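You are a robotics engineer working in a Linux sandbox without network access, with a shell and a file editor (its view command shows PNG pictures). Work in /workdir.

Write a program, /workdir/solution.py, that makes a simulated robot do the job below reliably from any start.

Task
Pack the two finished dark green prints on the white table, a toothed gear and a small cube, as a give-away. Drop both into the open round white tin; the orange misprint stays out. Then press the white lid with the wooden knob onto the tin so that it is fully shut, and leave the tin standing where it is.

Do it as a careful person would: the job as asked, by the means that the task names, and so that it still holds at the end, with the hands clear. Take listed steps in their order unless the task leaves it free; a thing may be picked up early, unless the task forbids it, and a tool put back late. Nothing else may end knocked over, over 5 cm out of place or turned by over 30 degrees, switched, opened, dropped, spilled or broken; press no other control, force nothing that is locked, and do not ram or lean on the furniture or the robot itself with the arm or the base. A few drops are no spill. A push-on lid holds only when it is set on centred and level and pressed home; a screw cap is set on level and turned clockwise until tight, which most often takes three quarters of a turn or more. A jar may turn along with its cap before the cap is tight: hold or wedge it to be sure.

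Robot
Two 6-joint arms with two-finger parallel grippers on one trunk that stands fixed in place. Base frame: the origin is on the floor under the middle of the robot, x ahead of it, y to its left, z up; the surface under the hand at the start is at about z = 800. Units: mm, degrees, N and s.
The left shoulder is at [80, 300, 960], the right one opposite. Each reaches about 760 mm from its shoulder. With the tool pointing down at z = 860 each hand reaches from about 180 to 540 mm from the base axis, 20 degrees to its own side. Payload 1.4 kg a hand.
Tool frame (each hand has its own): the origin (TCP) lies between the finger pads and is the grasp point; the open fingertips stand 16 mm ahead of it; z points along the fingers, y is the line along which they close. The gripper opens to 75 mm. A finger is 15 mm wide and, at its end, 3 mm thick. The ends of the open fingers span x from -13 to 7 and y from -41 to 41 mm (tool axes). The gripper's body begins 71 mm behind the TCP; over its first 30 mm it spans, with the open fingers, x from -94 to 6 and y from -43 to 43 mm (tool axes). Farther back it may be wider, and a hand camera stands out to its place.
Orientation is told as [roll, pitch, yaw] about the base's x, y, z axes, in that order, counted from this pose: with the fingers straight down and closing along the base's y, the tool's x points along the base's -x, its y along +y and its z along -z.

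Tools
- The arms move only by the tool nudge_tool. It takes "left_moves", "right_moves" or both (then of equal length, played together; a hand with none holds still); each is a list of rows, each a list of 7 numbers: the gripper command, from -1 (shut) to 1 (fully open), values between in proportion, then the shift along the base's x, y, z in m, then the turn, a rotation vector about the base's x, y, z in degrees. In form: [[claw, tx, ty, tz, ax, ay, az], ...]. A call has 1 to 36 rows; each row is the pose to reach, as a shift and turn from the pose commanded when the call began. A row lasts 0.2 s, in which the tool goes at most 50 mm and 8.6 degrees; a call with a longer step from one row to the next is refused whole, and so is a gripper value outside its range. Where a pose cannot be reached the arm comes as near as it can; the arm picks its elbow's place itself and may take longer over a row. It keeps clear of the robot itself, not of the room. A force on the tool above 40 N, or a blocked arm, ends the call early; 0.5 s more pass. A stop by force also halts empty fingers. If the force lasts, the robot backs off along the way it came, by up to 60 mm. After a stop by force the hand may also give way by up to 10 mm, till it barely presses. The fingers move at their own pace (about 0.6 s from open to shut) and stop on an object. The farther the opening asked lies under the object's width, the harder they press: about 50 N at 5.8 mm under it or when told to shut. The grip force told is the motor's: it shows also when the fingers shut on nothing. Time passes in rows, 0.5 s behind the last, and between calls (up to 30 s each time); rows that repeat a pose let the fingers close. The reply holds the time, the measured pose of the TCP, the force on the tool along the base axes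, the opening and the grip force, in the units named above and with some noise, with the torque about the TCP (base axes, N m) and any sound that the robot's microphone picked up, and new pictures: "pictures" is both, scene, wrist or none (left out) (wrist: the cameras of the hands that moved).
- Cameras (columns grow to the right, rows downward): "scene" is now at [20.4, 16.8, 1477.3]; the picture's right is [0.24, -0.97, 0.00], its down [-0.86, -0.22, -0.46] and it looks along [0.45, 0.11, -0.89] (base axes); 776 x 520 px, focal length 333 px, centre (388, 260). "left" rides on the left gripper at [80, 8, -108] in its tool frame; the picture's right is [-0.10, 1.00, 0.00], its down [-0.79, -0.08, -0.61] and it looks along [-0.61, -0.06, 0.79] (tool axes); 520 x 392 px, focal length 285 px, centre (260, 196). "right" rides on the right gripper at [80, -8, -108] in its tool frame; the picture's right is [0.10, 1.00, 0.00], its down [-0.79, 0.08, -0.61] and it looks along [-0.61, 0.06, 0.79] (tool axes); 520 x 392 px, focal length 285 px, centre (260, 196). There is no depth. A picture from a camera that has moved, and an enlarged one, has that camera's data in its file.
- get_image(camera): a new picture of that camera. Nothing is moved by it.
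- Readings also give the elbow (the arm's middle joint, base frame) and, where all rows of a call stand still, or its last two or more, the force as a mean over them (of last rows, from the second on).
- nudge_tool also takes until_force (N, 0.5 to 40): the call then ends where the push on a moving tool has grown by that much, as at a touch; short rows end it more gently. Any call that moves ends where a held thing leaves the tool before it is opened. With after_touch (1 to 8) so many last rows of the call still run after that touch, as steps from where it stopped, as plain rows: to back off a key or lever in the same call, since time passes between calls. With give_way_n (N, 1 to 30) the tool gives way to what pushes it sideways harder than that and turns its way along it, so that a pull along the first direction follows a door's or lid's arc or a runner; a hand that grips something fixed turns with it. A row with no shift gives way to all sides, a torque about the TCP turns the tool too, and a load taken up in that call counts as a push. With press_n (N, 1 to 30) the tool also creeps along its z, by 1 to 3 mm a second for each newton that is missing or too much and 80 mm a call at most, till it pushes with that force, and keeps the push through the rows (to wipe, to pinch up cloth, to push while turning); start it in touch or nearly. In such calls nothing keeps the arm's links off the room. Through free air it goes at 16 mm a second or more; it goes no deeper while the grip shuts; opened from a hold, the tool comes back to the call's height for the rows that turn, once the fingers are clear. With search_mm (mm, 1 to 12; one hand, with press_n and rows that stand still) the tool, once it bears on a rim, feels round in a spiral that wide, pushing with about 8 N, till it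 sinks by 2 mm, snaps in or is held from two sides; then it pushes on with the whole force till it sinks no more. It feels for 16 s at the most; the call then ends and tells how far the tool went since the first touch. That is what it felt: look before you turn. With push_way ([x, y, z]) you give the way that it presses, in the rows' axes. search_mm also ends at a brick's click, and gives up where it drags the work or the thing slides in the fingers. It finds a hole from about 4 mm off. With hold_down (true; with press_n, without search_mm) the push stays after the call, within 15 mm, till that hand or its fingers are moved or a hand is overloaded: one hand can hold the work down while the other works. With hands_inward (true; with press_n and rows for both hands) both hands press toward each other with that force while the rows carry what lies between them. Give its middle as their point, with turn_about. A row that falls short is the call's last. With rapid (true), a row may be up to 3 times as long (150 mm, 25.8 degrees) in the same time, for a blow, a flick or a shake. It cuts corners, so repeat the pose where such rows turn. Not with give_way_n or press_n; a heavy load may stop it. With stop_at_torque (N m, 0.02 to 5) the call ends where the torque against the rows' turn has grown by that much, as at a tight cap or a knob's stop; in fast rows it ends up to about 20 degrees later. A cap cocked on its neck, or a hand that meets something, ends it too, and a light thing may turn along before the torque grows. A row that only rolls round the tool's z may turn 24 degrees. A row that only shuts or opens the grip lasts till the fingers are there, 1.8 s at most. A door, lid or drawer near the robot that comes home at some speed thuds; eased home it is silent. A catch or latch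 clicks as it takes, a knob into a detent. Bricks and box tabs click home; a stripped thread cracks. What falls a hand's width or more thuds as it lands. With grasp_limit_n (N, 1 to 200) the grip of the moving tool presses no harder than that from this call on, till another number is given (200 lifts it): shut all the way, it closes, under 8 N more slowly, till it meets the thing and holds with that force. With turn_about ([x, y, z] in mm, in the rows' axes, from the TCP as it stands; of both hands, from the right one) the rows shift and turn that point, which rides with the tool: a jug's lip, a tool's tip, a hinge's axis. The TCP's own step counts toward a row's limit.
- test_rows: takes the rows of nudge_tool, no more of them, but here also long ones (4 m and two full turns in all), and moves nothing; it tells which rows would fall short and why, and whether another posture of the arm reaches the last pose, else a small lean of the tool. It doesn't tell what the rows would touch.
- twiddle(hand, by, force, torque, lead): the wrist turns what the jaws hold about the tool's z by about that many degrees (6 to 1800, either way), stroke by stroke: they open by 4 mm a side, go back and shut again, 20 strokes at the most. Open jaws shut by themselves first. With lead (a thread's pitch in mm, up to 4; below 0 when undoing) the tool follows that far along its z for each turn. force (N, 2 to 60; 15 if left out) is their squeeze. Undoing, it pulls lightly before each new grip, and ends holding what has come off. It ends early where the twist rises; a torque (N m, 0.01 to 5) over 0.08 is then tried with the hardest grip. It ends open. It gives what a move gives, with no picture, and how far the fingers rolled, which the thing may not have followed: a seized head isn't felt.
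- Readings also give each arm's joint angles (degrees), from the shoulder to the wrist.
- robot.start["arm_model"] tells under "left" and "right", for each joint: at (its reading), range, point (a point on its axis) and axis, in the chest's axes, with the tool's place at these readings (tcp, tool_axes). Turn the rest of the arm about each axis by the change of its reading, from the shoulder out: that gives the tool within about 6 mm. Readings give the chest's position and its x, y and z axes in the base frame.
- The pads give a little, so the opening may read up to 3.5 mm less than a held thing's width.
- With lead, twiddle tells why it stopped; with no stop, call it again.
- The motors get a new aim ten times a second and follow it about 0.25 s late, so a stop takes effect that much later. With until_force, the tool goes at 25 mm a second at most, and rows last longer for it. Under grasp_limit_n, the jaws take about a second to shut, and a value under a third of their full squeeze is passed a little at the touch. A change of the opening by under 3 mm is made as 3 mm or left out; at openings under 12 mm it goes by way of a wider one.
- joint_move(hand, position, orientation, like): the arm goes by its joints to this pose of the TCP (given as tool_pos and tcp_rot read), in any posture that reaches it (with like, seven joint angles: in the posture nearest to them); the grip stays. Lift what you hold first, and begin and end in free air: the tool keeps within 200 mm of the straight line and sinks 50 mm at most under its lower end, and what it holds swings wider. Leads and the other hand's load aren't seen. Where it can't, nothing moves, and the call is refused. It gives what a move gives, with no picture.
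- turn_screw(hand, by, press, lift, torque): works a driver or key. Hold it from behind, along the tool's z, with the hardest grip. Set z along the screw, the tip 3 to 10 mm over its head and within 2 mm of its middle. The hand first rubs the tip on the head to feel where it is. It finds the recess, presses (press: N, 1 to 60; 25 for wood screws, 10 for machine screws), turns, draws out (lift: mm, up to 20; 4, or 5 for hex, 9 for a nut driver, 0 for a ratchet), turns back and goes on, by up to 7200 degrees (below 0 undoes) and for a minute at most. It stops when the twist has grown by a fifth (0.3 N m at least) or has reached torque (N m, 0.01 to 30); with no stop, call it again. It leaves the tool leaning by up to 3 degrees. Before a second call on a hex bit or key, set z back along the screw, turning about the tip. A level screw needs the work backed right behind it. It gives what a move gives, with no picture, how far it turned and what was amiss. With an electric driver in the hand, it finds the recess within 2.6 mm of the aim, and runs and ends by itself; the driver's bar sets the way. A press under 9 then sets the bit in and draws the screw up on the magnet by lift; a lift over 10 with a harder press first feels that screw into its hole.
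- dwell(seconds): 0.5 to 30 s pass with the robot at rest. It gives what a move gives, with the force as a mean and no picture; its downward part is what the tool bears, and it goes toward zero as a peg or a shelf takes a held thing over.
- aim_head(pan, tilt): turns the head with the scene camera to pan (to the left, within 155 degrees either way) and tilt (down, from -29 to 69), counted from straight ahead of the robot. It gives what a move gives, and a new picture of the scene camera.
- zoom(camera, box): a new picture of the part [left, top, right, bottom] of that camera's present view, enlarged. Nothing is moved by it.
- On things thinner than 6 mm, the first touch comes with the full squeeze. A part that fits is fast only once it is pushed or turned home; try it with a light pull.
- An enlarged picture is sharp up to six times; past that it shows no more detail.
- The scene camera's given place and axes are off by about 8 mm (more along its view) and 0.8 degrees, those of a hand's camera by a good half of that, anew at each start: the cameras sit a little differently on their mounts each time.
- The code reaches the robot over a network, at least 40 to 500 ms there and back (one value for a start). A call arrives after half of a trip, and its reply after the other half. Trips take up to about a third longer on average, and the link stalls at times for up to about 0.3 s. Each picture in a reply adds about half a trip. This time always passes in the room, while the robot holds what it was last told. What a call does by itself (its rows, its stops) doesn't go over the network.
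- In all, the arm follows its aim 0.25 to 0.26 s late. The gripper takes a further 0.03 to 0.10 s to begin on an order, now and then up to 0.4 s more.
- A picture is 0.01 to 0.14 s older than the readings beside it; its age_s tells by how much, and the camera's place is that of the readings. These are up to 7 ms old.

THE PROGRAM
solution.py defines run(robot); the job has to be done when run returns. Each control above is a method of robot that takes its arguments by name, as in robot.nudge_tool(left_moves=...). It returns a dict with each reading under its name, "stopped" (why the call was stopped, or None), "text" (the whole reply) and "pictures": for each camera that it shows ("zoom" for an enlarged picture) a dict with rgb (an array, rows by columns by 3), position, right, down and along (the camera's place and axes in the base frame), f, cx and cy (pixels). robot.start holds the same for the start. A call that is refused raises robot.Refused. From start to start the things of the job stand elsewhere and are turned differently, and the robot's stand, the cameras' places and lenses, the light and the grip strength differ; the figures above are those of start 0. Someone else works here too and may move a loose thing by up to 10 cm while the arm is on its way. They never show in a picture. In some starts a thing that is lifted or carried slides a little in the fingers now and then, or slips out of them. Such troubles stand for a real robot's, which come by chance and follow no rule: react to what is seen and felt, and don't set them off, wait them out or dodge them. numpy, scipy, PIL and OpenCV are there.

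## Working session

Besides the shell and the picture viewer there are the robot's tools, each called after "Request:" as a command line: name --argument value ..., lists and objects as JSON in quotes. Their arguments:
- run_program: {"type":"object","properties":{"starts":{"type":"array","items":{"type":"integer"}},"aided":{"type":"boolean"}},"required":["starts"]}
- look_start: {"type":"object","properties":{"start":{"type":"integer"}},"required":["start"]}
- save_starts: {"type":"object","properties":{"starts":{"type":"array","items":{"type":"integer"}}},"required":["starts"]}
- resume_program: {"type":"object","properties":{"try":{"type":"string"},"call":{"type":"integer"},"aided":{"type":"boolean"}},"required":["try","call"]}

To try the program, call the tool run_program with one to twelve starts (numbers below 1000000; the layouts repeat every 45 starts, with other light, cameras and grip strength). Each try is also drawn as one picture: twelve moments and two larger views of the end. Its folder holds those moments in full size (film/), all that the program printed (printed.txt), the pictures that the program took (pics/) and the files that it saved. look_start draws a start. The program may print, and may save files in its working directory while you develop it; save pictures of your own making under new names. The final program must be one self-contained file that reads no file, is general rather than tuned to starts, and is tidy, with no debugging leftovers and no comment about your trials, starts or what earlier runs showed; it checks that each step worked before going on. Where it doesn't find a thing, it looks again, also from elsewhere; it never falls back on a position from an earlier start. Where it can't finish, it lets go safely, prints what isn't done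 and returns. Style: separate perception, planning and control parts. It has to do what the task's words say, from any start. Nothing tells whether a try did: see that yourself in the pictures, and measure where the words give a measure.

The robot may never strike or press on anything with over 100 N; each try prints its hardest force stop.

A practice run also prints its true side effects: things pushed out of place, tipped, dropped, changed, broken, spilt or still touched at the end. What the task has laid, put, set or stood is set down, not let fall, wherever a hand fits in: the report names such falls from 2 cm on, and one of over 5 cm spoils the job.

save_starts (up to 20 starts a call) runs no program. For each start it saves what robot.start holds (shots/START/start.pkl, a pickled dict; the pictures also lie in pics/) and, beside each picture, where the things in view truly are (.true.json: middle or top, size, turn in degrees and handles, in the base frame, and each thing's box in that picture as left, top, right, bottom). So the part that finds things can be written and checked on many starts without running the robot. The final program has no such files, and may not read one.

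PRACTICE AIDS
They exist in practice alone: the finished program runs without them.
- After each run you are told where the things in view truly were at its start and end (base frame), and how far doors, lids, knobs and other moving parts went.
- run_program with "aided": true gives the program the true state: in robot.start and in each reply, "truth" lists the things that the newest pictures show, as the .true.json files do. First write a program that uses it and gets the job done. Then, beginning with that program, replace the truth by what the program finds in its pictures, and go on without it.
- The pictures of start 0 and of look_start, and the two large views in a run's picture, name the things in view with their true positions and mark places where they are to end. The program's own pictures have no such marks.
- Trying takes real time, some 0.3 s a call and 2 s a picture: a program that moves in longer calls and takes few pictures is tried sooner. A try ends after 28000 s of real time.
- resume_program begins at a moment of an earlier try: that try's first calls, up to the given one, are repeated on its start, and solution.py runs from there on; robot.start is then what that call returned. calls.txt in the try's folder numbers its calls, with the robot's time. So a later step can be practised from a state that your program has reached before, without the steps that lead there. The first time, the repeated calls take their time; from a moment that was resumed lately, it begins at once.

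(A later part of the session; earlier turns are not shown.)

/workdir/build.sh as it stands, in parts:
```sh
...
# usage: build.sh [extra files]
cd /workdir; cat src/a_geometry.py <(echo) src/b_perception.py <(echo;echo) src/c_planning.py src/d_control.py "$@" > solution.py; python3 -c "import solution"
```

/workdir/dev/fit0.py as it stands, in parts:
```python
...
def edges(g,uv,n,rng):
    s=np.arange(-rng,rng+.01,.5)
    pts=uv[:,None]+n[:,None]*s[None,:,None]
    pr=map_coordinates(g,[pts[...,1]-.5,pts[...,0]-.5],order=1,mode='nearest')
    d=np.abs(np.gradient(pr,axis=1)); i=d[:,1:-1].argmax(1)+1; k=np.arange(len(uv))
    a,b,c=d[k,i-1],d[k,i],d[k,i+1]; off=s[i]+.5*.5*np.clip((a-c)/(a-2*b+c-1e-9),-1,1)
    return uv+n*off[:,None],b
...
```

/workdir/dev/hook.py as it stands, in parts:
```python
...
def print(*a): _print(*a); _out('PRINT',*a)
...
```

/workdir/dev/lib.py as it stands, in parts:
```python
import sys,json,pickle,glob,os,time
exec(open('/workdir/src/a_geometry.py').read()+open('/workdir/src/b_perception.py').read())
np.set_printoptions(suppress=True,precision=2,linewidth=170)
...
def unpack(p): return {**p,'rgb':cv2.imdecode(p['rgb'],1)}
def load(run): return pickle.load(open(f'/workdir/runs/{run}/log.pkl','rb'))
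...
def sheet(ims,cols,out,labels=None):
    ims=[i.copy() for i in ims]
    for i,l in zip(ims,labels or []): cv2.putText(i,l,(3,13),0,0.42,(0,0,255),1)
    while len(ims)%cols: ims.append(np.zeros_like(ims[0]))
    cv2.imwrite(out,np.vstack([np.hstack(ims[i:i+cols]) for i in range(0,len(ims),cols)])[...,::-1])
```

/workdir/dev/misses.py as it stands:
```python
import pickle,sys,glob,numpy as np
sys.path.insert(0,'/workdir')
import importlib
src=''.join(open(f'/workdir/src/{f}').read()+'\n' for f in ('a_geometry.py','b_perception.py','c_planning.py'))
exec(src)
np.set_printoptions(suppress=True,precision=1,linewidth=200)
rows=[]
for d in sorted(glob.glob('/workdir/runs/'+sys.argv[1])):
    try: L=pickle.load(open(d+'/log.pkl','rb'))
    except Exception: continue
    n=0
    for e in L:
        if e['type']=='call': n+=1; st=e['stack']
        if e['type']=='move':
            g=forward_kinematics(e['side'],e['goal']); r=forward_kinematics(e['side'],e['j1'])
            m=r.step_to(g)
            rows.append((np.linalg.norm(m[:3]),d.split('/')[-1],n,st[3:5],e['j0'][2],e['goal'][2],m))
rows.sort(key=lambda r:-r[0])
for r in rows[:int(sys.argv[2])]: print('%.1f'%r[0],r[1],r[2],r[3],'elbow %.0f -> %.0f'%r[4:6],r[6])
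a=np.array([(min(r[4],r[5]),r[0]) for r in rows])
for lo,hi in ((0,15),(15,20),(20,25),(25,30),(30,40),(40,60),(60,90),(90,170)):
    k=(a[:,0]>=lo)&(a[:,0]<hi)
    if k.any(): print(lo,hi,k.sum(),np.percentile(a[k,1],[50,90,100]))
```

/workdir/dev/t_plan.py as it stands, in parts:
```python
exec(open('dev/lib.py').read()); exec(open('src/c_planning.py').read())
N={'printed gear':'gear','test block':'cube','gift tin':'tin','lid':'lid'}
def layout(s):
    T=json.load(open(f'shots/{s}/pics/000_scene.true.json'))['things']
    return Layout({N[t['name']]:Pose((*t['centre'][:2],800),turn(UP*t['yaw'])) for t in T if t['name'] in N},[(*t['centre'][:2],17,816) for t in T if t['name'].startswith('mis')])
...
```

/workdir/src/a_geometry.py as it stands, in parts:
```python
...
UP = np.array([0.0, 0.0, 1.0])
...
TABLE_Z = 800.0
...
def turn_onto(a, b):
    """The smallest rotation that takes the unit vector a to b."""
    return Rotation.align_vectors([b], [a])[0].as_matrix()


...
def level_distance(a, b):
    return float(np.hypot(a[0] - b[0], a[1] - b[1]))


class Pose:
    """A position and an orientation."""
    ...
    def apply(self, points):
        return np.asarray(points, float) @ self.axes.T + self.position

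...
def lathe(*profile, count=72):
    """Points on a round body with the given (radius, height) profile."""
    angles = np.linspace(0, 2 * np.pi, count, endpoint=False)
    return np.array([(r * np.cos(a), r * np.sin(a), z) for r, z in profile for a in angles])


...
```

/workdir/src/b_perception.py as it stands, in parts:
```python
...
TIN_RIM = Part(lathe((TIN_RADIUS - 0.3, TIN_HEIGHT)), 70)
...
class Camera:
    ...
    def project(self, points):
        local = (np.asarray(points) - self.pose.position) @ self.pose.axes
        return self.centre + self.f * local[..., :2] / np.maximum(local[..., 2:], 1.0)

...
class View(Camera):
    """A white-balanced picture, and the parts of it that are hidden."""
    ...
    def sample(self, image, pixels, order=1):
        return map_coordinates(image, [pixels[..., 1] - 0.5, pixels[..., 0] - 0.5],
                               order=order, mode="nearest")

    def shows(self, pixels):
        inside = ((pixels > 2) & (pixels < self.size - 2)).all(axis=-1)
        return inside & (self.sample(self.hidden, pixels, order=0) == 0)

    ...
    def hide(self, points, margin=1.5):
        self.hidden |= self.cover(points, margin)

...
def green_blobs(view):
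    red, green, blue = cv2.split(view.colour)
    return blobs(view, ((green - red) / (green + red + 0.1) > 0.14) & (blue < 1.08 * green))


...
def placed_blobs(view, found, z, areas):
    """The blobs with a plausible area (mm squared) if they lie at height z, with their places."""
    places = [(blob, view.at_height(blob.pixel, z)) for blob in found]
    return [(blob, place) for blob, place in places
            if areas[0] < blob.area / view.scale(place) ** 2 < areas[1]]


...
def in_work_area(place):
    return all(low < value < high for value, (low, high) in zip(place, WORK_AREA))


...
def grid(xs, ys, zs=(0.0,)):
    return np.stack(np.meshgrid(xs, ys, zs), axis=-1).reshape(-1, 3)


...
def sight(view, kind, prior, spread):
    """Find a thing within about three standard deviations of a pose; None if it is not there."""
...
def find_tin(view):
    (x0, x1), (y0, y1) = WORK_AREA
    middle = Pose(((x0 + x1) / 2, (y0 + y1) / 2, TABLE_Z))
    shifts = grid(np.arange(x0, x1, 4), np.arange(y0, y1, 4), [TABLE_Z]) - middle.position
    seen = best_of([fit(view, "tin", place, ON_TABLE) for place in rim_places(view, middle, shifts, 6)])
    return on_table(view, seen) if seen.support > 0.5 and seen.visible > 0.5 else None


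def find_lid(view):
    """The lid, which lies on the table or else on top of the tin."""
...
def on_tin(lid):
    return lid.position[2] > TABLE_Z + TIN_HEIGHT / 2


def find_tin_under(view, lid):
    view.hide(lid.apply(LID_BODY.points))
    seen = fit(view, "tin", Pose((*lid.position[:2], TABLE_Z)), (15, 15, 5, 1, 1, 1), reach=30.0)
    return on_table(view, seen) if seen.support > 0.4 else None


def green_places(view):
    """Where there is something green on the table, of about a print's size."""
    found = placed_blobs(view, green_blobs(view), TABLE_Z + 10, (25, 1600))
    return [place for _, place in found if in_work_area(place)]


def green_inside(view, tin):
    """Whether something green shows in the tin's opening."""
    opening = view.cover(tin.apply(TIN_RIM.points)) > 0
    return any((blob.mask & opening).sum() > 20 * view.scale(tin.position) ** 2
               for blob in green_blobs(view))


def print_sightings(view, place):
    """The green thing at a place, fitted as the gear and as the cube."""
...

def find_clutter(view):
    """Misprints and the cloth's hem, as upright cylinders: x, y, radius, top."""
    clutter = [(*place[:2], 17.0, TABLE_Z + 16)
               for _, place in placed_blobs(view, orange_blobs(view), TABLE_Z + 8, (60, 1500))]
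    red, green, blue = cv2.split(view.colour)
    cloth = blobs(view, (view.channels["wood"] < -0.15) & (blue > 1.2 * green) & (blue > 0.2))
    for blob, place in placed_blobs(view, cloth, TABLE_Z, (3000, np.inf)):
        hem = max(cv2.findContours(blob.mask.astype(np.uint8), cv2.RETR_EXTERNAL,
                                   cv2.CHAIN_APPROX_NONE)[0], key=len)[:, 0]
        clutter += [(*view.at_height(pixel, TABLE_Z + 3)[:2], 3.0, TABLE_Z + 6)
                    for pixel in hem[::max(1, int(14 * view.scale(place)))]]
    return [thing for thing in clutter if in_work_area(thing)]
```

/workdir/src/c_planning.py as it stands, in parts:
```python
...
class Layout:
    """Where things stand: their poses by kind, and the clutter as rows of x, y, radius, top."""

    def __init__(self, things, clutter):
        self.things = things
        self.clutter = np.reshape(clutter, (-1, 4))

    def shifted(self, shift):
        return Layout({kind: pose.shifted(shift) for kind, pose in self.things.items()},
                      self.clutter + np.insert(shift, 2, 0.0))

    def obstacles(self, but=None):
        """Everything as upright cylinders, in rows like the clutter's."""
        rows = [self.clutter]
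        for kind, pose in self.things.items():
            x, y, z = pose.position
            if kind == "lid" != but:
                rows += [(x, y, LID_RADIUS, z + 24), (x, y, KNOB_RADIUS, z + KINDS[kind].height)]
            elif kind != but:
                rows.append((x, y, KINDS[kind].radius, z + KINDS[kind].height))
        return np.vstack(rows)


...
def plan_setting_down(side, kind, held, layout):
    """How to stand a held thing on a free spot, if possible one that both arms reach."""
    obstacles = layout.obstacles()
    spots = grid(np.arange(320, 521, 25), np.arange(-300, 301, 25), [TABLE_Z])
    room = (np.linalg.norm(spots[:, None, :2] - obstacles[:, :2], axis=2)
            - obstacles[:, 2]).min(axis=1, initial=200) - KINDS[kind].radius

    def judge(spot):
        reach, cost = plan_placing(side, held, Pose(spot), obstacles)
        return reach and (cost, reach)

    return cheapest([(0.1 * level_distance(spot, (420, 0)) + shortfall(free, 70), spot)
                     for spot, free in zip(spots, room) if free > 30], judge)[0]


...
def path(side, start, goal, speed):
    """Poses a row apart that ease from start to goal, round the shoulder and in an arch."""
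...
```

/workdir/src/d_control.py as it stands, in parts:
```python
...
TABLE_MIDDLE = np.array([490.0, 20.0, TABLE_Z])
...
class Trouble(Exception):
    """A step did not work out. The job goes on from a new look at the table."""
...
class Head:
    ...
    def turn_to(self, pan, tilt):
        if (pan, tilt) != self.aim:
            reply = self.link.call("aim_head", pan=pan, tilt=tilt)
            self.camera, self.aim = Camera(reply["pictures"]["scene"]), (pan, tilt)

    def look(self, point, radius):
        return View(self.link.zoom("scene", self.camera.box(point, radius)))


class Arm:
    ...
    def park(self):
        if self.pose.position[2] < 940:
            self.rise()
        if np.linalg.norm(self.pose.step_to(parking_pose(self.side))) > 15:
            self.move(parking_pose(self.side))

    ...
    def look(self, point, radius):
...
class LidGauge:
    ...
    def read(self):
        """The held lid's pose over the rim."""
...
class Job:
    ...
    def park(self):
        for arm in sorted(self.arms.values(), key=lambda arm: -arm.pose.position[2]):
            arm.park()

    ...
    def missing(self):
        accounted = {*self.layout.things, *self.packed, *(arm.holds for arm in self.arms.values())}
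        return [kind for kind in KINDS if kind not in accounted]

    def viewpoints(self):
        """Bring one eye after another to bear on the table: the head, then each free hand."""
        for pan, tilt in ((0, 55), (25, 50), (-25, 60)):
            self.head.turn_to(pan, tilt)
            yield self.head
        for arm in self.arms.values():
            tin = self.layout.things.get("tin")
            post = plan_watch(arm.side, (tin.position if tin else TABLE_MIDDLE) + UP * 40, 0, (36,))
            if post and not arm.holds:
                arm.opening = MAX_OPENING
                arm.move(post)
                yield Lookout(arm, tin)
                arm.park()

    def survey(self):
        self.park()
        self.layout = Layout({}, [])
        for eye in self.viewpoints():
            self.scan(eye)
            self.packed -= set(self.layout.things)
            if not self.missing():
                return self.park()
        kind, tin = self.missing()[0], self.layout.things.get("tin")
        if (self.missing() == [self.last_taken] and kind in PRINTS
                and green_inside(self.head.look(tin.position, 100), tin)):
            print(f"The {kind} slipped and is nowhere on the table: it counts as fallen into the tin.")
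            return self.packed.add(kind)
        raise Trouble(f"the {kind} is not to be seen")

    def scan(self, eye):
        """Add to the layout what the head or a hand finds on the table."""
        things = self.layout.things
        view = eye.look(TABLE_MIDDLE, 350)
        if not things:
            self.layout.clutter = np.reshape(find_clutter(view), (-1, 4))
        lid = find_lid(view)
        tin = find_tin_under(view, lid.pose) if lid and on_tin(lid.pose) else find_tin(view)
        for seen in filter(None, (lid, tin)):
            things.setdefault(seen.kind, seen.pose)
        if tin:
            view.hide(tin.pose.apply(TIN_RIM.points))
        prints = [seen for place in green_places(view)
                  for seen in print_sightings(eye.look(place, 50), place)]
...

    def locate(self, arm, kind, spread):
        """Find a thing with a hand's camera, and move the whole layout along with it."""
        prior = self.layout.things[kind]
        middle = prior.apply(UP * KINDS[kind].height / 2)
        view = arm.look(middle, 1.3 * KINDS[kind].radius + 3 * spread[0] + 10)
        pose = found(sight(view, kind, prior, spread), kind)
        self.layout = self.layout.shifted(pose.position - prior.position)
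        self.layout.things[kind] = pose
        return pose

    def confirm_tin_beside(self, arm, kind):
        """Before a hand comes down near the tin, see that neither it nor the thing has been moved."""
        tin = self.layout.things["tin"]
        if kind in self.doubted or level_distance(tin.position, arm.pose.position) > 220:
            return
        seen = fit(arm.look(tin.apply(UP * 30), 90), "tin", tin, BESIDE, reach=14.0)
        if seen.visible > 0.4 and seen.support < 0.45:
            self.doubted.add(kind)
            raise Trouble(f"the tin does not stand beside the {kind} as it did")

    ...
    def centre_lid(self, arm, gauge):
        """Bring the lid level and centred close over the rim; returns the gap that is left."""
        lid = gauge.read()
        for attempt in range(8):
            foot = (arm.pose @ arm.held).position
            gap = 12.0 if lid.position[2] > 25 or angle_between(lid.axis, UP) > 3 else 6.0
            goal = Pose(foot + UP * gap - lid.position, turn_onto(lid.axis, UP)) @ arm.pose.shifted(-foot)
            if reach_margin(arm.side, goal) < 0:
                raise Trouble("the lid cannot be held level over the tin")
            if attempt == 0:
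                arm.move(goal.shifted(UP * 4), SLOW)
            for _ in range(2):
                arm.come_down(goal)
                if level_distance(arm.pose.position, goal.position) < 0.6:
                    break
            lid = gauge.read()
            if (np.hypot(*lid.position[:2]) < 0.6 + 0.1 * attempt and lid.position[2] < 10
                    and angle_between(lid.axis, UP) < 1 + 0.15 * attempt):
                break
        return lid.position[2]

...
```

```bash
cd /workdir; sed -n '/FAULT (/,$p' runs/015_start6/out.txt | grep -v "^  #" | cut -c1-330 | head -20; echo; sed -n '/PLAN lid/,$p' runs/015_start20/out.txt | cut -c1-250 | head -40
```

```text
FAULT ('slip', 'cube', 'drop', 1.0)
  MOVED printed gear [425.0, -91.0, 809.0] [429.0, -98.0, 809.0] tilt 0
PRINT Trying again: the cube is not in the fingers.
#52 sight tin sup 0.75 vis 1.00 pos [411.7 -73.8 780. ] step [  3.4  19.3 -20.    3.6   2.8  -0. ] tilt [3.6 2.8] err [ -8.3  11.2 -20. ]
#56 survey {'lid': (array([ 525.7, -167.3]), array([-14.3,  -7.3])), 'tin': (array([408.3, -93.1]), array([-11.7,  -8.1])), 'cube': (array([ 292.1, -278.8]), array([-118.9, -210.8]))} 35
PLAN cube ('right', 5, 20) true [411. -68. 804.]
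#58 mount right [-4.5  2.8 -3.4 -0.1  0.  -0.1] 0.66
#59 sight cube NONE 
PRINT Trying again: the cube is not where it was.
#70 sight tin sup 0.76 vis 1.00 pos [411.3 -74.5 779.5] step [  2.9  18.5 -20.5   3.5   2.8   0.1] tilt [3.5 2.8] err [ -8.7  10.5 -20.5]
#74 survey {'lid': (array([ 525.9, -167.3]), array([-14.1,  -7.3])), 'tin': (array([408.4, -93. ]), array([-11.6,  -8. ])), 'gear': (array([ 415.5, -103.1]), array([-13.5,  -5.1])), 'cube': (array([ 293.7, -278.5]), array([-117.3, -210.5]))} 35
PLAN gear None true [429. -98. 804.]
PRINT Trying again: no grip on the gear is within reach.
#82 sight tin sup 0.76 vis 1.00 pos [411.5 -74.7 779.6] step [  3.2  18.5 -20.4   3.5   3.1   0. ] tilt [3.5 3.1] err [ -8.5  10.3 -20.4]
#87 sight tin sup 0.86 vis 1.00 pos [416.5 -79.8 794.6] step [ 8.2 13.4 -5.4 -0.7  0.2 -0.1] tilt [-0.7  0.2] err [-3.5  5.2 -5.4]
PRINT Trying again: the gear is not to be seen.
#97 sight tin sup 0.76 vis 1.00 pos [411.2 -74.5 779.6] step [  2.7  18.6 -20.4   3.5   2.9   0.1] tilt [3.5 2.9] err [ -8.8  10.5 -20.4]
#103 sight tin sup 0.85 vis 1.00 pos [416.7 -79.8 794.9] step [ 8.2 13.3 -5.1 -0.7  0.2 -0.1] tilt [-0.7  0.2] err [-3.3  5.2 -5.1]
PRINT Trying again: the gear is not to be seen.
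#113 sight tin sup 0.76 vis 1.00 pos [411.  -74.7 779.8] step [  2.4  19.2 -20.2   3.5   3.1  -0.1] tilt [3.5 3.1] err [ -9.   10.3 -20.2]

PLAN lid ('right', 14, 25) true [ 540. -160.  800.]
  #74 take right d 327 at [ 541.5 -179.7  932.8] miss [-3.   1.2 -3.8 -0.5  0.6  0.3] F [-2.8, -0.8, 0.1] w 45.5
#74 mount right [ 2.2 -0.3 -7.4 -0.1 -0.4 -0. ] 0.67
#75 sight lid sup 0.62 vis 0.74 pos [ 544.1 -155.1  803. ] step [-3.3 21.1  3.   0.4 -0.6 -2.5] tilt [ 0.4 -0.7] err [4.1 4.9 3. ]
     fit tin_beside 0.82 0.25 [ 8.1  2.9 -2.6  0.  -1.  -0.2]
  #77 take right d 23 at [ 533.8 -157.2  927.3] miss [ 0.4 -0.7  1.7  0.  -0.3 -0.5] F [3.1, 0.4, 0.6] w 45.5
  #78 settle right d 55 at [ 536.5 -156.5  871.5] miss [ 1.4 -0.4  0.9  0.4 -0.3  0.2] F [0.7, -0.1, 1.5] w 45.5
#79 sight lid sup 0.70 vis 1.00 pos [ 541.4 -155.8  803.1] step [-2.7 -0.7  0.1  0.4 -0.1  0.8] tilt [ 0.8 -0.7] err [1.4 4.2 3.1]
  #80 settle right d 22 at [ 536.2 -156.5  847.8] miss [ 0.5 -1.1  2.2  0.2 -0.3 -0.1] F [-0.4, 0.9, 0.7] w 45.5
  #81 settle right d 2 at [ 537.1 -156.7  847.5] miss [-0.4 -0.9  2.5 -0.   0.1 -0.1] F [2.8, 1.2, -0.9] w 45.5
  #82 settle right d 3 at [ 536.7 -157.   847.9] miss [-0.  -0.6  2.1 -0.1  0.1 -0.1] F [4.8, 3.0, -2.2] w 45.5
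#83 shut lid 19.4 true [ 540. -158.  800.]
  #84 take right d 81 at [ 528.9 -160.2  923.7] miss [ 2.4  1.1  5.2  0.3 -0.6  0. ] F [-0.4, 0.1, -3.1] w 19.4
FAULT ('setdown', 'lid')
  #85 set_down right d 296 at [314.   43.5 927.4] miss [ 0.2 -0.5 -0.5  0.1 -0.  -0.2] F [-3.9, -4.6, -1.3] w 19.4
  #86 set_down right d 68 at [316.9  46.4 859.2] miss [ 0.2  0.6  0.7  0.1 -0.  -0. ] F [0.0, 0.3, 1.4] w 19.4
  #87 sink 6.0 moved [ 0.  -0.2 -4.7 -0.   0.  -0.1] true [-151.   59.  -56.] tilt 1 tin [473. -17. 800.]
  #88 sink 6.0 moved [ 1.3  2.6 -4.3  0.5 -0.4  0.1] true [-149.   62.  -60.] tilt 1 tin [473. -17. 800.]
  #89 sink 6.0 moved [ 1.8  1.8 -1.   0.6 -0.5 -0.1] true [-147.   64.  -61.] tilt 1 tin [473. -17. 800.]
  #90 bear 0 True miss [-0.4 -0.6 -1.  -0.2  0.1 -0.1] F [-0.6, -0.7, 0.3] lid [326.  47. 799.] 1 tin [473. -17. 800.]
  !! call 91 ['heard: thud'] None
  #92 set_down right d 77 at [315.6  43.3 926.2] miss [-1.4 -0.3  0.7 -0.5  0.3 -0.1] F [0.7, 0.8, -1.5] w 46.4
  #93 rise right d 35 at [314.9  41.7 962.2] miss [-0.7 -0.3 -1.   0.   0.   0. ] F [-0.1, 0.0, -2.3] w 46.4
  #94 park right d 462 at [ 320.2 -419.3  952.5] miss [-0.2 -0.7 -2.5 -0.   0.2 -0.1] F [0.6, 0.7, 2.1] w 46.4
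  #100 viewpoints left d 311 at [ 448.7  147.1 1024.2] miss [-1.  -0.8 -1.2 -0.1 -0.4 -0.3] F [-0.8, 0.3, 0.8] w 75.1
#101 sight tin sup 0.85 vis 1.00 pos [478.8 -29.3 802.8] step [-0.1  0.9  2.8 -1.  -1.4 -0. ] tilt [-1.  -1.4] err [  5.8 -12.3   2.8]
  #104 park left d 311 at [319.8 418.  950.9] miss [ 0.2  2.  -0.9  0.3  0.1  0.5] F [-0.8, -1.3, 3.3] w 75.1
  #105 viewpoints right d 294 at [ 467.3 -169.3  993.6] miss [-0.5  0.8  0.   0.1 -0.3  0.2] F [0.1, -0.1, -0.7] w 75.1
#106 sight tin sup 0.75 vis 1.00 pos [473.6 -13.1 793.8] step [-5.3 17.2 -6.2 -1.6  0.3  0.1] tilt [-1.6  0.3] err [ 0.6  3.9 -6.2]
  #108 park right d 294 at [ 320.6 -419.   950.8] miss [-0.6 -1.  -0.8  0.1  0.3 -0.4] F [1.3, 0.4, 2.2] w 75.1
PRINT Trying again: the lid is not to be seen.
  #115 viewpoints left d 310 at [ 449.   148.6 1023.5] miss [-1.2 -2.8 -0.5 -0.   0.1 -0.2] F [-4.8, 1.1, -2.6] w 75.1
#116 sight tin sup 0.84 vis 1.00 pos [478.6 -29.2 802.7] step [-0.3  1.5  2.7 -1.  -1.3 -0. ] tilt [-1.  -1.3] err [  5.6 -12.2   2.7]
  #120 park left d 309 at [319.5 417.1 951.1] miss [ 0.5  2.9 -1.1  0.2  0.3  0.5] F [-0.3, -0.3, 0.5] w 75.1
  #121 viewpoints right d 294 at [ 469.4 -170.7  997.6] miss [-2.5  1.7 -4.  -0.1  0.5  0.3] F [-1.6, -0.4, -0.1] w 75.1
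#122 sight tin sup 0.75 vis 1.00 pos [473.6 -13.3 793.9] step [-5.4 17.5 -6.1 -1.6  0.4  0.1] tilt [-1.6  0.4] err [ 0.6  3.7 -6.1]
  #124 park right d 295 at [ 319.4 -418.4  948. ] miss [ 0.6 -1.6  2.  -0.4  0.1 -0.2] F [-0.4, 0.9, 0.7] w 75.1
PRINT Trying again: the gear is not to be seen.
  #131 viewpoints left d 309 at [ 448.4  147.3 1024. ] miss [-0.6 -1.3 -1.  -0.   0.2 -0.2] F [-1.1, 1.2, 1.0] w 75.1
#132 sight tin sup 0.84 vis 1.00 pos [478.6 -29.3 802.8] step [-0.3  1.3  2.8 -1.  -1.3  0. ] tilt [-1.  -1.3] err [  5.6 -12.3   2.8]
```

View /workdir/runs/015_start20/film.png

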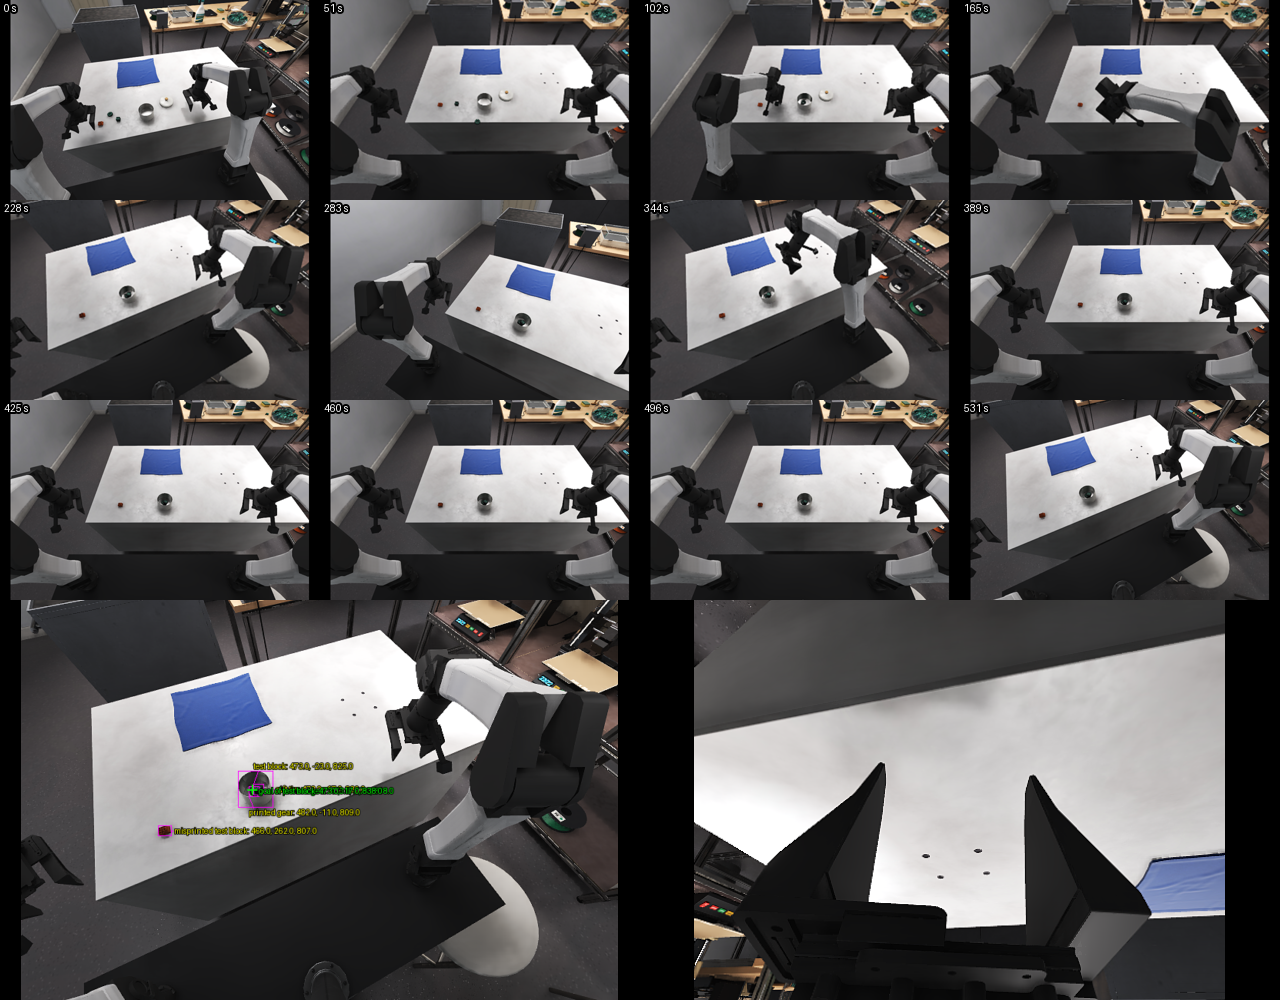

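```bash
cd /workdir; grep -H "tin_beside" runs/015*/out.txt | cut -c10-120 | sed 's/.out.txt: *fit tin_beside//' | sort -k2 | head -50; grep -H "LOOKOUT" runs/015*/out.txt | cut -c10-420; sed -n '/FAULT (/,$p' runs/015_start9/out.txt | grep -v "^  #\|fit\|side\|above" | cut -c1-230 | head -30
```

```text
start25 0.00 0.00 [-7.5  1.4 -5.9 -1.4 -0.5 -0. ]
start1 0.00 0.00 [0. 0. 0. 0. 0. 0.]
start12 0.00 0.00 [0. 0. 0. 0. 0. 0.]
start19 0.00 0.00 [0. 0. 0. 0. 0. 0.]
start25 0.00 0.00 [0. 0. 0. 0. 0. 0.]
start26 0.00 0.00 [0. 0. 0. 0. 0. 0.]
start31 0.00 0.00 [0. 0. 0. 0. 0. 0.]
start6 0.00 0.00 [0. 0. 0. 0. 0. 0.]
start9 0.17 0.83 [ 7.9 -5.  -8.1  1.7  8.   0. ]
start17 0.24 0.26 [-8.1  2.  -5.6 -0.1 -1.1  0. ]
start7 0.70 0.33 [20.3  3.5  7.7 -1.3  0.3  0. ]
start31 0.76 0.12 [ -7.4   3.6 -12.8  -0.4  -0.7  -0.1]
start6 0.78 0.81 [ 3.4 -1.4 -9.8  2.9  1.4  0.5]
start9 0.79 0.64 [-7.3 -5.6 -6.2  0.9  3.   0.6]
start20 0.82 0.25 [ 8.1  2.9 -2.6  0.  -1.  -0.2]
start20 0.82 0.71 [-2.4 -3.5 -1.7  1.3 -0.4  0.1]
start26 0.82 0.94 [-1.5 -0.2 -0.7  0.7  0.6  0.1]
start9 0.83 0.78 [-6.5 -1.8 -0.3  0.7  2.7 -0.2]
start26 0.83 0.86 [-1.4  1.6 -4.5  0.6  0.5  0.1]
start1 0.84 0.42 [10.3 -9.7 -0.5 -0.9  0.8 -0. ]
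start9 0.85 0.26 [-2.9  2.9 -1.6 -2.1  2.8 -0.1]
start1 0.85 1.00 [-7.2 10.8 -9.4 -2.4  1.3 -0. ]
start18 0.86 0.47 [ 1.1 -1.5 -2.5 -1.3  2.2 -0.1]
start25 0.87 0.43 [-6.9  5.7 -5.5 -1.5  1.8 -0. ]
start18 0.87 0.51 [-0.   4.2  8.3 -2.4 -0.6 -0.1]
start20 0.89 0.57 [-3.5 -0.4  2.5 -0.5 -0.9 -0.1]
start1 0.91 0.66 [ 9.6 -9.1 -1.2 -0.8  0.7  0.2]
start7 0.91 0.74 [19.2  4.2  3.5  0.9  3.8  0.1]
start18/out.txt:LOOKOUT left {'lid': (array([ 446.6, -156.8,  800. ]), array([6.6, 3.2, 0. ])), 'tin': (array([392.6, -12.2, 800. ]), array([4.6, 6.8, 0. ])), 'gear': (array([395.4, 258. , 800. ]), array([ 2.4, 15. ,  0. ])), 'cube': (array([304.7,  99.8, 800. ]), array([1.7, 7.8, 0. ]))}
start19/out.txt:LOOKOUT left {'lid': (array([ 451.6, -167.3,  800. ]), array([11.6, -7.3,  0. ])), 'cube': (array([582.5,  66.1, 800. ]), array([11.5, -7.9,  0. ])), 'gear': (array([581.7, 199.6, 800. ]), array([10.7, -8.4,  0. ])), 'tin': (array([412.6,  -9.7, 800. ]), array([ 8.6, -1.7,  0. ]))}
start25/out.txt:LOOKOUT left {'tin': (array([457.4,  33.2, 800. ]), array([5.4, 3.2, 0. ])), 'cube': (array([627. , 176.2, 800. ]), array([6. , 2.2, 0. ])), 'gear': (array([542.1, 170.4, 800. ]), array([6.1, 2.4, 0. ])), 'lid': (array([ 484.6, -160.7,  800. ]), array([-5.4, -0.7,  0. ]))}
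FAULT ('slip', 'lid', 'centre_lid', 0.1)
PRINT Trying again: the lid is not in the fingers.
#77 survey {'lid': (array([374.5, -46.6]), array([-26.5,  11.4])), 'tin': (array([407.1, -45.4]), array([-42.9, -25.4]))} 33
PLAN lid ('right', 39, 20) true [401. -58. 789.]
#78 mount right [-1.  -2.7 -4.7 -0.1  0.1 -0.1] 0.64
#79 sight lid sup 0.40 vis 0.79 pos [395.6 -62.9 824.6] step [ 21.1 -16.3 -31.5   3.9  -2.7 -19.2] tilt [ 20.2 -15. ] err [-5.4 -4.9 35.6]
#83 survey {'lid': (array([361.5, -51.5]), array([-39.5,   6.5])), 'tin': (array([400.4, -45.9]), array([-49.6, -25.9]))} 33
PLAN lid ('right', -1, 20) true [401. -58. 789.]
#84 mount right [-1.  -2.7 -4.7 -0.1  0.1 -0.1] 0.64
#85 sight lid NONE 
PRINT Trying again: the lid is not where it was.
#88 survey {'lid': (array([387.2, -50.9]), array([-13.8,   7.1])), 'tin': (array([389.8, -52.5]), array([-60.2, -32.5]))} 33
PLAN lid ('right', 37, 20) true [401. -58. 789.]
#89 mount right [-1.  -2.7 -4.7 -0.1  0.1 -0.1] 0.64
#90 sight lid sup 0.56 vis 0.80 pos [413.7 -55.3 824.1] step [ 26.5  -4.4 -27.   10.5 -15.    4.7] tilt [ 26.9 -32.4] err [12.7  2.7 35.1]
#94 sight lid sup 0.76 vis 1.00 pos [418.5 -51.2 824.2] step [ 4.9  4.   0.1  3.3 -4.3 -2.7] tilt [ 28.5 -38. ] err [17.5  6.8 35.2]
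#96 sight lid sup 0.75 vis 1.00 pos [419.3 -51.1 823.5] step [ 0.8  0.1 -0.7  0.2  0.1 -0.6] tilt [ 28.3 -38.3] err [18.3  6.9 34.5]
#98 shut lid 19.4 true [401. -57. 789.]
#102 sight tin sup 0.83 vis 1.00 pos [447.  -22.8 779.5] step [25.  29.9  7.1  2.4  1.9  0.6] tilt [2.3 1.9] err [ -3.   -2.8 -20.5]
#104 GAUGE [-31.08 -25.81  26.71] t[ 2.1 -1.9] true [-31. -26.  26.] tilt 3
#109 GAUGE [ 0.41  0.52 10.4 ] t[-0.2 -0.4] true [ 1.  1. 10.] tilt 1
#113 GAUGE [-1.77  1.43  6.07] t[0.2 0.2] true [-1.  0.  5.] tilt 1
#116 GAUGE [ 1.01 -2.28  5.45] t[-0.   0.1] true [ 1. -2.  5.] tilt 1
#120 GAUGE [-2.15  1.56  3.78] t[-0.   0.4] true [-1.  1.  3.] tilt 1
#123 GAUGE [ 1.45 -1.14  6.78] t[ 0.1 -0.5] true [ 1. -1.  6.] tilt 1
#126 GAUGE [-1.54  2.35  6.4 ] t[0.1 0.1] true [0. 1. 5.] tilt 1
#129 GAUGE [ 0.8  -0.95  5.15] t[-0. -0.] true [ 2. -1.  4.] tilt 1
#133 GAUGE [-0.66 -0.1   4.68] t[-0.   0.3] true [ 0. -1.  4.] tilt 1
  !! call 138 ['heard: snap'] None
HOME True true [  0.   0. -14.] tilt 0
```

```bash
cd /workdir; python3 dev/misses.py '015*' 8; for d in runs/015_*; do echo $d $(grep -c GAUGE $d/out.txt) $(grep -A0 -B1 HOME $d/out.txt | tr '\n' ' ' | cut -c1-120); done
```

```text
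7.1 015_start7 37 ['_m', 'take'] elbow 57 -> 49 [ 2.3  0.5  6.7 -0.1 -0.7 -0.1]
6.9 015_start1 71 ['_m', 'drop'] elbow 41 -> 55 [-0.7  0.8 -6.8  0.9  0.7 -0.1]
6.5 015_start1 70 ['_m', 'take'] elbow 47 -> 41 [-0.2  0.1  6.5  0.1 -0.6  0.1]
6.3 015_start25 61 ['_m', 'take'] elbow 46 -> 48 [ 1.9  0.1  6.  -0.2 -1.1  0.1]
6.3 015_start25 47 ['_m', 'take'] elbow 46 -> 48 [ 1.2  1.1  6.1 -0.1 -0.6  0.1]
6.3 015_start6 31 ['_m', 'take'] elbow 97 -> 38 [-1.6 -0.4 -6.   0.3  0.6 -0.1]
6.2 015_start31 56 ['_m', 'drop'] elbow 55 -> 50 [-2.6  0.5 -5.6  0.6  0.3  0. ]
6.2 015_start19 54 ['_m', 'take'] elbow 60 -> 57 [-1.3 -0.3  6.  -0.1 -0.4 -0.2]
25 30 4 [2.  3.5 4.1]
30 40 39 [2.2 3.8 6.3]
40 60 270 [2.2 4.2 7.1]
60 90 262 [1.7 3.  6. ]
90 170 80 [1.7 2.7 4.7]
runs/015_start1 3 side [ 1.03 -0.84 -15.93] t[0.2 0.7] HOME True true [ 0. 0. -14.] tilt 0
runs/015_start12 3 side [ 1.2 -1.46 -15.89] t[ 0.2 -0.7] HOME True true [ 0. 0. -14.] tilt 0
runs/015_start17 3 side [ -0.1 0.27 -14.63] t[0.3 0. ] HOME True true [ 0. 0. -14.] tilt 0
runs/015_start18 7 side [ 0.19 0.08 -14.74] t[-0.3 -0.6] HOME True true [ 0. 0. -14.] tilt 0
runs/015_start19 6 side [ 1.72 -3.27 -14.94] t[-0.4 -0.6] HOME True true [ 0. 0. -14.] tilt 0
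runs/015_start20 0
runs/015_start25 5 side [ 0.34 -0.14 -15.15] t[0.3 0.4] HOME True true [ 0. 0. -14.] tilt 0
runs/015_start26 3 side [ 0.28 -0.4 -15.05] t[-0.1 -0.5] HOME True true [ 0. 0. -14.] tilt 0
runs/015_start31 3 side [ 1.13 -2.91 -15.76] t[ 1.4 -0. ] HOME True true [ 0. 0. -14.] tilt 0
runs/015_start6 0
runs/015_start7 3 side [ 0.98 -1.26 -15.83] t[-0.4 0.4] HOME True true [ 0. 0. -14.] tilt 0
runs/015_start9 10 side [ 1.02 -1.08 -15.47] t[-0.1 -0.5] HOME True true [ 0. 0. -14.] tilt 0
```

```bash
cd /workdir; sed -n '/#104 GAUGE/,$p' runs/015_start9/out.txt | grep -v "fit\|side\|above" | cut -c1-200 | head -40;  sed -n '/GAUGE/,$p' runs/015_start18/out.txt | grep -v "fit\|side\|above" | cut -c1-200 | head -30
```

```text
#104 GAUGE [-31.08 -25.81  26.71] t[ 2.1 -1.9] true [-31. -26.  26.] tilt 3
  #105 centre_lid right d 44 at [452.3 -26.7 920.4] miss [-0.4  0.6 -0.  -0.3 -0.   0.1] F [-6.2, -4.2, -1.9] w 19.4
  #106 come_down miss [ 1.8 -3.3 -1.6  0.1 -0.2 -0.4] elbow 47
  #107 come_down miss [-0.2  0.9  0.6  0.1 -0.2 -0.2] elbow 48
#109 GAUGE [ 0.41  0.52 10.4 ] t[-0.2 -0.4] true [ 1.  1. 10.] tilt 1
  #110 come_down miss [-0.6 -0.4 -1.3  0.1  0.3  0.1] elbow 49
  #111 come_down miss [ 0.6 -0.1  0.4 -0.1 -0.1 -0.1] elbow 49
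#113 GAUGE [-1.77  1.43  6.07] t[0.2 0.2] true [-1.  0.  5.] tilt 1
  #114 come_down miss [ 0.2  0.3  0.2  0.  -0.   0.2] elbow 49
#116 GAUGE [ 1.01 -2.28  5.45] t[-0.   0.1] true [ 1. -2.  5.] tilt 1
  #117 come_down miss [-0.9 -0.2 -2.6 -0.   0.1  0. ] elbow 48
  #118 come_down miss [ 0.9  0.   2.3  0.2 -0.2  0.1] elbow 50
#120 GAUGE [-2.15  1.56  3.78] t[-0.   0.4] true [-1.  1.  3.] tilt 1
  #121 come_down miss [-0.3 -0.2 -1.  -0.2  0.3 -0. ] elbow 50
#123 GAUGE [ 1.45 -1.14  6.78] t[ 0.1 -0.5] true [ 1. -1.  6.] tilt 1
  #124 come_down miss [-0.1 -0.4  0.   0.  -0.  -0.2] elbow 49
#126 GAUGE [-1.54  2.35  6.4 ] t[0.1 0.1] true [0. 1. 5.] tilt 1
  #127 come_down miss [ 0.1  0.2  0.7 -0.1  0.   0.2] elbow 50
#129 GAUGE [ 0.8  -0.95  5.15] t[-0. -0.] true [ 2. -1.  4.] tilt 1
  #130 come_down miss [-0.5  0.4 -0.8 -0.1 -0.  -0.2] elbow 49
  #131 come_down miss [ 0.2  0.   1.2  0.3 -0.2  0. ] elbow 49
#133 GAUGE [-0.66 -0.1   4.68] t[-0.   0.3] true [ 0. -1.  4.] tilt 1
  #134 sink 11.7 moved [  0.4   0.4 -10.9   0.1  -0.1   0. ] true [ 1.  0. -7.] tilt 1 tin [450. -20. 800.]
  #135 sink 7.0 moved [-0.4 -0.2 -5.7  0.1 -0.  -0.1] true [  0.  -1. -12.] tilt 1 tin [451. -20. 800.]
  #136 bear 2 True miss [-0.1 -0.2  1.   0.   0.  -0.1] F [0.0, -0.3, 3.0] lid [451. -20. 845.] 1 tin [451. -20. 800.]
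  #137 bear 3 True miss [ 0.  -0.1  1.3  0.1 -0.1 -0.1] F [-1.1, -0.5, 3.7] lid [451. -21. 845.] 1 tin [451. -20. 800.]
  !! call 138 ['heard: snap'] None
  #138 bear 4 True miss [ 0.  -0.3  1.9  0.1 -0.  -0.2] F [0.4, 0.2, 4.2] lid [451. -21. 845.] 1 tin [451. -20. 800.]
  #139 bear 0.7 True miss [-0.5  0.  -0.3  0.1 -0.1 -0. ] F [-5.0, -3.0, 0.3] lid [451. -21. 845.] 1 tin [451. -20. 800.]
  #141 rise right d 35 at [452.1 -28.5 919.6] miss [-0.5 -0.3  3.7  0.1 -0.2 -0.1] F [-0.6, 1.6, -2.4] w 30.4
HOME True true [  0.   0. -14.] tilt 0
  #143 park left d 291 at [321.2 418.8 953.6] miss [-1.2  1.2 -3.6 -0.3  0.1  0.1] F [-0.5, -0.3, 0.4] w 30.0
  #144 rise right d 35 at [452.  -28.5 955.6] miss [ 0.3  0.  -0.3  0.1 -0.  -0.2] F [-5.5, -4.3, -2.8] w 30.4
  #145 park right d 413 at [ 319.2 -420.4  950.5] miss [ 0.8  0.4 -0.5  0.1 -0.1 -0.6] F [0.9, 0.9, 0.9] w 30.4
PRINT Both prints are packed and the tin is shut.
#81 GAUGE [-7.29  6.74 43.78] t[ 0.7 -2.2] true [-8.  6. 42.] tilt 2
  #82 centre_lid right d 30 at [389.9 -27.8 919.4] miss [-2.  -0.1  0.   0.   0.2  0. ] F [-1.2, 1.2, 1.6] w 19.4
  #83 come_down miss [ 2.4 -0.2  0.3 -0.1 -0.3 -0.7] elbow 69
  #84 come_down miss [-0.4 -0.5 -2.3 -0.1  0.1  0. ] elbow 68
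#86 GAUGE [ 0.26  0.56 12.43] t[ 0.7 -0.1] true [ 0.  0. 13.] tilt 1
  #87 come_down miss [-0.2  1.3  0.9  0.  -0.1 -0.2] elbow 69
  #88 come_down miss [ 1.6 -1.5 -0.3 -0.2  0.1 -0.1] elbow 69
#90 GAUGE [-1.49  1.58  6.48] t[-0.5 -0.4] true [-2.  2.  6.] tilt 0
  #91 come_down miss [-0.7  0.4  0.9  0.2 -0.   0.1] elbow 69
  #92 come_down miss [-1.3  0.4  0.9  0.  -0.2 -0. ] elbow 69
#94 GAUGE [ 1.43 -0.67  5.11] t[-0.1  0.1] true [ 1. -1.  5.] tilt 1
  #95 come_down miss [ 1.5  0.7 -0.4  0.1  0.3  0.2] elbow 70
  #96 come_down miss [-0.6 -0.8 -1.8 -0.2 -0.2 -0.3] elbow 68
#98 GAUGE [0.19 1.55 8.36] t[-0.1  0.2] true [0. 1. 8.] tilt 1
  #99 come_down miss [-0.4 -0.8  0.5  0.1 -0.2  0.1] elbow 69
  #100 come_down miss [-0.4  0.7 -0.1 -0.1 -0.   0.2] elbow 70
#102 GAUGE [ 0.66 -0.9   5.94] t[ 0.1 -0.1] true [ 1. -2.  6.] tilt 1
  #103 come_down miss [ 1.  -0.7 -0.9  0.   0.  -0.2] elbow 70
  #104 come_down miss [-0.9  0.7 -0.5  0.1  0.1  0.1] elbow 69
#106 GAUGE [ 0.65 -0.66  6.69] t[-0.2 -0.2] true [ 1. -1.  6.] tilt 1
  #107 sink 13.7 moved [ -0.3   0.  -15.3   0.    0.1  -0.1] true [ 1. -1. -9.] tilt 1 tin [388. -20. 800.]
  #108 sink 7.0 moved [ 0.   0.1 -3.7  0.1 -0.2  0. ] true [  1.   0. -13.] tilt 1 tin [388. -20. 800.]
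  !! call 109 ['heard: snap'] None
  #109 bear 2 True miss [ 0.5  0.   1.2  0.1 -0.  -0.2] F [-1.3, -1.5, 1.9] lid [389. -21. 845.] 1 tin [389. -21. 800.]
  #110 bear 0.7 True miss [ 0.   0.  -0.1  0.   0.   0. ] F [-2.5, -1.8, 0.0] lid [389. -21. 845.] 1 tin [389. -21. 800.]
  #112 rise right d 35 at [389.  -29.  925.9] miss [-1.   0.2  0.1  0.1 -0.2  0.1] F [0.6, 0.3, -2.6] w 30.4
HOME True true [  0.   0. -14.] tilt 0
  #114 park left d 243 at [321.6 418.8 953.8] miss [-1.6  1.2 -3.8 -0.3  0.3  0.2] F [0.3, -1.2, 1.6] w 30.2
  #115 rise right d 35 at [389.8 -28.9 962.8] miss [-0.9  0.6 -0.8 -0.1  0.2 -0. ] F [0.7, 0.7, -1.8] w 30.4
  #116 park right d 397 at [ 319.8 -422.4  950.2] miss [ 0.2  2.4 -0.2  0.5  0.2  0.1] F [0.1, 0.7, 1.7] w 30.4
```

```bash
cd /workdir; python3 - <<'E'
def sub(f,a,b):
    s=open(f).read(); assert s.count(a)==1,(f,a,s.count(a)); open(f,'w').write(s.replace(a,b))
P='src/c_planning.py'; C='src/d_control.py'; V='src/b_perception.py'
sub(V,'''def green_places(view):
    """Where there is something green on the table, of about a print's size."""
    found = placed_blobs(view, green_blobs(view), TABLE_Z + 10, (25, 1600))
    return [place for _, place in found if in_work_area(place)]
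''','''def brightness_round(view, places, radius):
    """How bright the table's plane is at points in a ring round each place; zero out of sight."""
    ring = lathe((radius, TABLE_Z), count=16)
    pixels = view.project(np.reshape(places, (-1, 1, 3)) * [1, 1, 0] + ring)
    return view.sample(view.colour.max(axis=2), pixels) * view.shows(pixels)


def green_places(view):
    """Where there is something green on the table, of about a print's size."""
    found = placed_blobs(view, green_blobs(view), TABLE_Z + 10, (25, 1600))
    return [place for _, place in found
            if in_work_area(place) and (brightness_round(view, place, 35) > 0.5).mean() > 0.3]


def bare_spots(view):
    """Places on the table that are well away from its edges."""
    spots = grid(np.arange(300, 601, 25), np.arange(-300, 301, 25), [TABLE_Z])
    return spots[brightness_round(view, spots, 70).min(axis=1) > 0.65]
''')
sub(P,'''    """Where things stand: their poses by kind, and the clutter as rows of x, y, radius, top."""

    def __init__(self, things, clutter):
        self.things = things
        self.clutter = np.reshape(clutter, (-1, 4))

    def shifted(self, shift):
        return Layout({kind: pose.shifted(shift) for kind, pose in self.things.items()},
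                      self.clutter + np.insert(shift, 2, 0.0))
''','''    """The things' poses by kind, clutter as rows of x, y, radius, top, and spots of bare table."""

    def __init__(self, things, clutter=(), spots=()):
        self.things = things
        self.clutter = np.reshape(clutter, (-1, 4))
        self.spots = np.reshape(spots, (-1, 3))

    def shifted(self, shift):
        return Layout({kind: pose.shifted(shift) for kind, pose in self.things.items()},
                      self.clutter + np.insert(shift, 2, 0.0), self.spots + shift)
''')
sub(P,'''    obstacles = layout.obstacles()
    spots = grid(np.arange(320, 521, 25), np.arange(-300, 301, 25), [TABLE_Z])
''','''    obstacles, spots = layout.obstacles(), layout.spots
''')
s=open(C).read()
a=s.index('    def survey(self):'); b=s.index('    def locate(self')
s=s[:a]+'''    def survey(self):
        """Map the table, and search it from elsewhere for whatever is not accounted for."""
        self.park()
        self.head.turn_to(0, 55)
        view = self.head.look(TABLE_MIDDLE, 350)
        self.layout = Layout(find_things(self.head, view), find_clutter(view), bare_spots(view))
        self.packed -= set(self.layout.things)
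        if self.missing():
            self.search()
        if not self.missing():
            return
        kind, tin = self.missing()[0], self.layout.things.get("tin")
        if (self.missing() != [self.last_taken] or kind not in PRINTS
                or not green_inside(self.head.look(tin.position, 100), tin)):
            raise Trouble(f"the {kind} is not to be seen")
        print(f"The {kind} slipped and is nowhere on the table: it counts as fallen into the tin.")
        self.packed.add(kind)

    def search(self):
        things = self.layout.things
        for eye in self.viewpoints():
            more = find_things(eye, eye.look(TABLE_MIDDLE, 350), things.get("tin"))
            things.update({kind: more[kind] for kind in self.missing() if kind in more})
            if not self.missing():
                break
        self.park()

'''+s[b:]
open(C,'w').write(s)
sub(C,'''        """Bring one eye after another to bear on the table: the head, then each free hand."""
        for pan, tilt in ((0, 55), (25, 50), (-25, 60)):''','''        """Bring one eye after another to bear on the table: the head, then each free hand."""
        for pan, tilt in ((25, 50), (-25, 60)):''')
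sub(V,'''def find_clutter(view):''','''def find_things(eye, view, known_tin=None):
    """The poses, by kind, of what a view of the whole table shows; `eye` takes closer looks."""
    lid = find_lid(view)
    tin = find_tin_under(view, lid.pose) if lid and on_tin(lid.pose) else find_tin(view)
    things = {seen.kind: seen.pose for seen in (lid, tin) if seen}
    for pose in filter(None, (things.get("tin"), known_tin)):
        view.hide(pose.apply(TIN_RIM.points))
    prints = [seen for place in green_places(view)
              for seen in print_sightings(eye.look(place, 50), place)]
    for seen in sorted(prints, key=lambda seen: -seen.support):
        if all(level_distance(seen.pose.position, things[kind].position) > 20
               for kind in PRINTS if kind in things):
            things.setdefault(seen.kind, seen.pose)
    return things


def find_clutter(view):''')
sub(C,'''        if kind in self.doubted or level_distance(tin.position, arm.pose.position) > 220:
            return
''','''        if kind in self.doubted or not 50 < level_distance(tin.position, arm.pose.position) < 220:
            return
''')
sub(C,'''            goal = Pose(foot + UP * gap - lid.position, turn_onto(lid.axis, UP)) @ arm.pose.shifted(-foot)
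''','''            trust = 0.7 if np.hypot(*lid.position[:2]) < 3.5 else 1.0     # small offsets are part noise
            target = foot + UP * gap - lid.position * [trust, trust, 1]
            goal = Pose(target, turn_onto(lid.axis, UP)) @ arm.pose.shifted(-foot)
''')
sub(C,'and lid.position[2] < 10\n','and lid.position[2] < 13\n')
E
grep -n "def scan" -A22 src/d_control.py | head -5; cat > /tmp/q.py <<'E'
exec(open('/workdir/dev/lib.py').read()); exec(open('/workdir/src/c_planning.py').read())
ims=[];lab=[]
for d in sorted(glob.glob('runs/01[2345]*'))[::4]:
    L=load(os.path.basename(d))
    e=next(e for e in L if e['type']=='call' and 'zoom' in e['reply']['pictures'])
    pic=unpack(e['reply']['pictures']['zoom']); v=View(pic); im=pic['rgb'].copy()
    S=bare_spots(v)
    for u in v.project(S): cv2.circle(im,tuple(u.astype(int)),3,(255,0,0),-1)
    G=placed_blobs(v, green_blobs(v), TABLE_Z + 10, (25, 1600))
    print(d,len(S),[(round((brightness_round(v,p,35)>.5).mean(),2)) for _,p in G if in_work_area(p)])
    ims.append(cv2.resize(im,(388,260))); lab.append(d[5:])
sheet(ims,4,'pics/spots.png',lab)
E
python3 /tmp/q.py
```

```text
runs/012_start0 127 [np.float64(1.0), np.float64(1.0)]
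runs/012_start2 77 [np.float64(1.0), np.float64(0.81)]
runs/012_start33 109 [np.float64(1.0), np.float64(0.75)]
runs/013_start101 105 [np.float64(1.0), np.float64(1.0)]
runs/013_start107 98 [np.float64(1.0), np.float64(1.0)]
runs/013_start111 96 [np.float64(1.0), np.float64(1.0)]
runs/014_start1016 52 [np.float64(1.0), np.float64(1.0)]
runs/014_start1021 109 [np.float64(1.0), np.float64(1.0)]
runs/014_start1027 63 [np.float64(1.0), np.float64(1.0)]
runs/015_start1 108 [np.float64(1.0), np.float64(1.0)]
runs/015_start19 106 [np.float64(1.0), np.float64(1.0)]
runs/015_start31 92 [np.float64(1.0), np.float64(1.0)]
```

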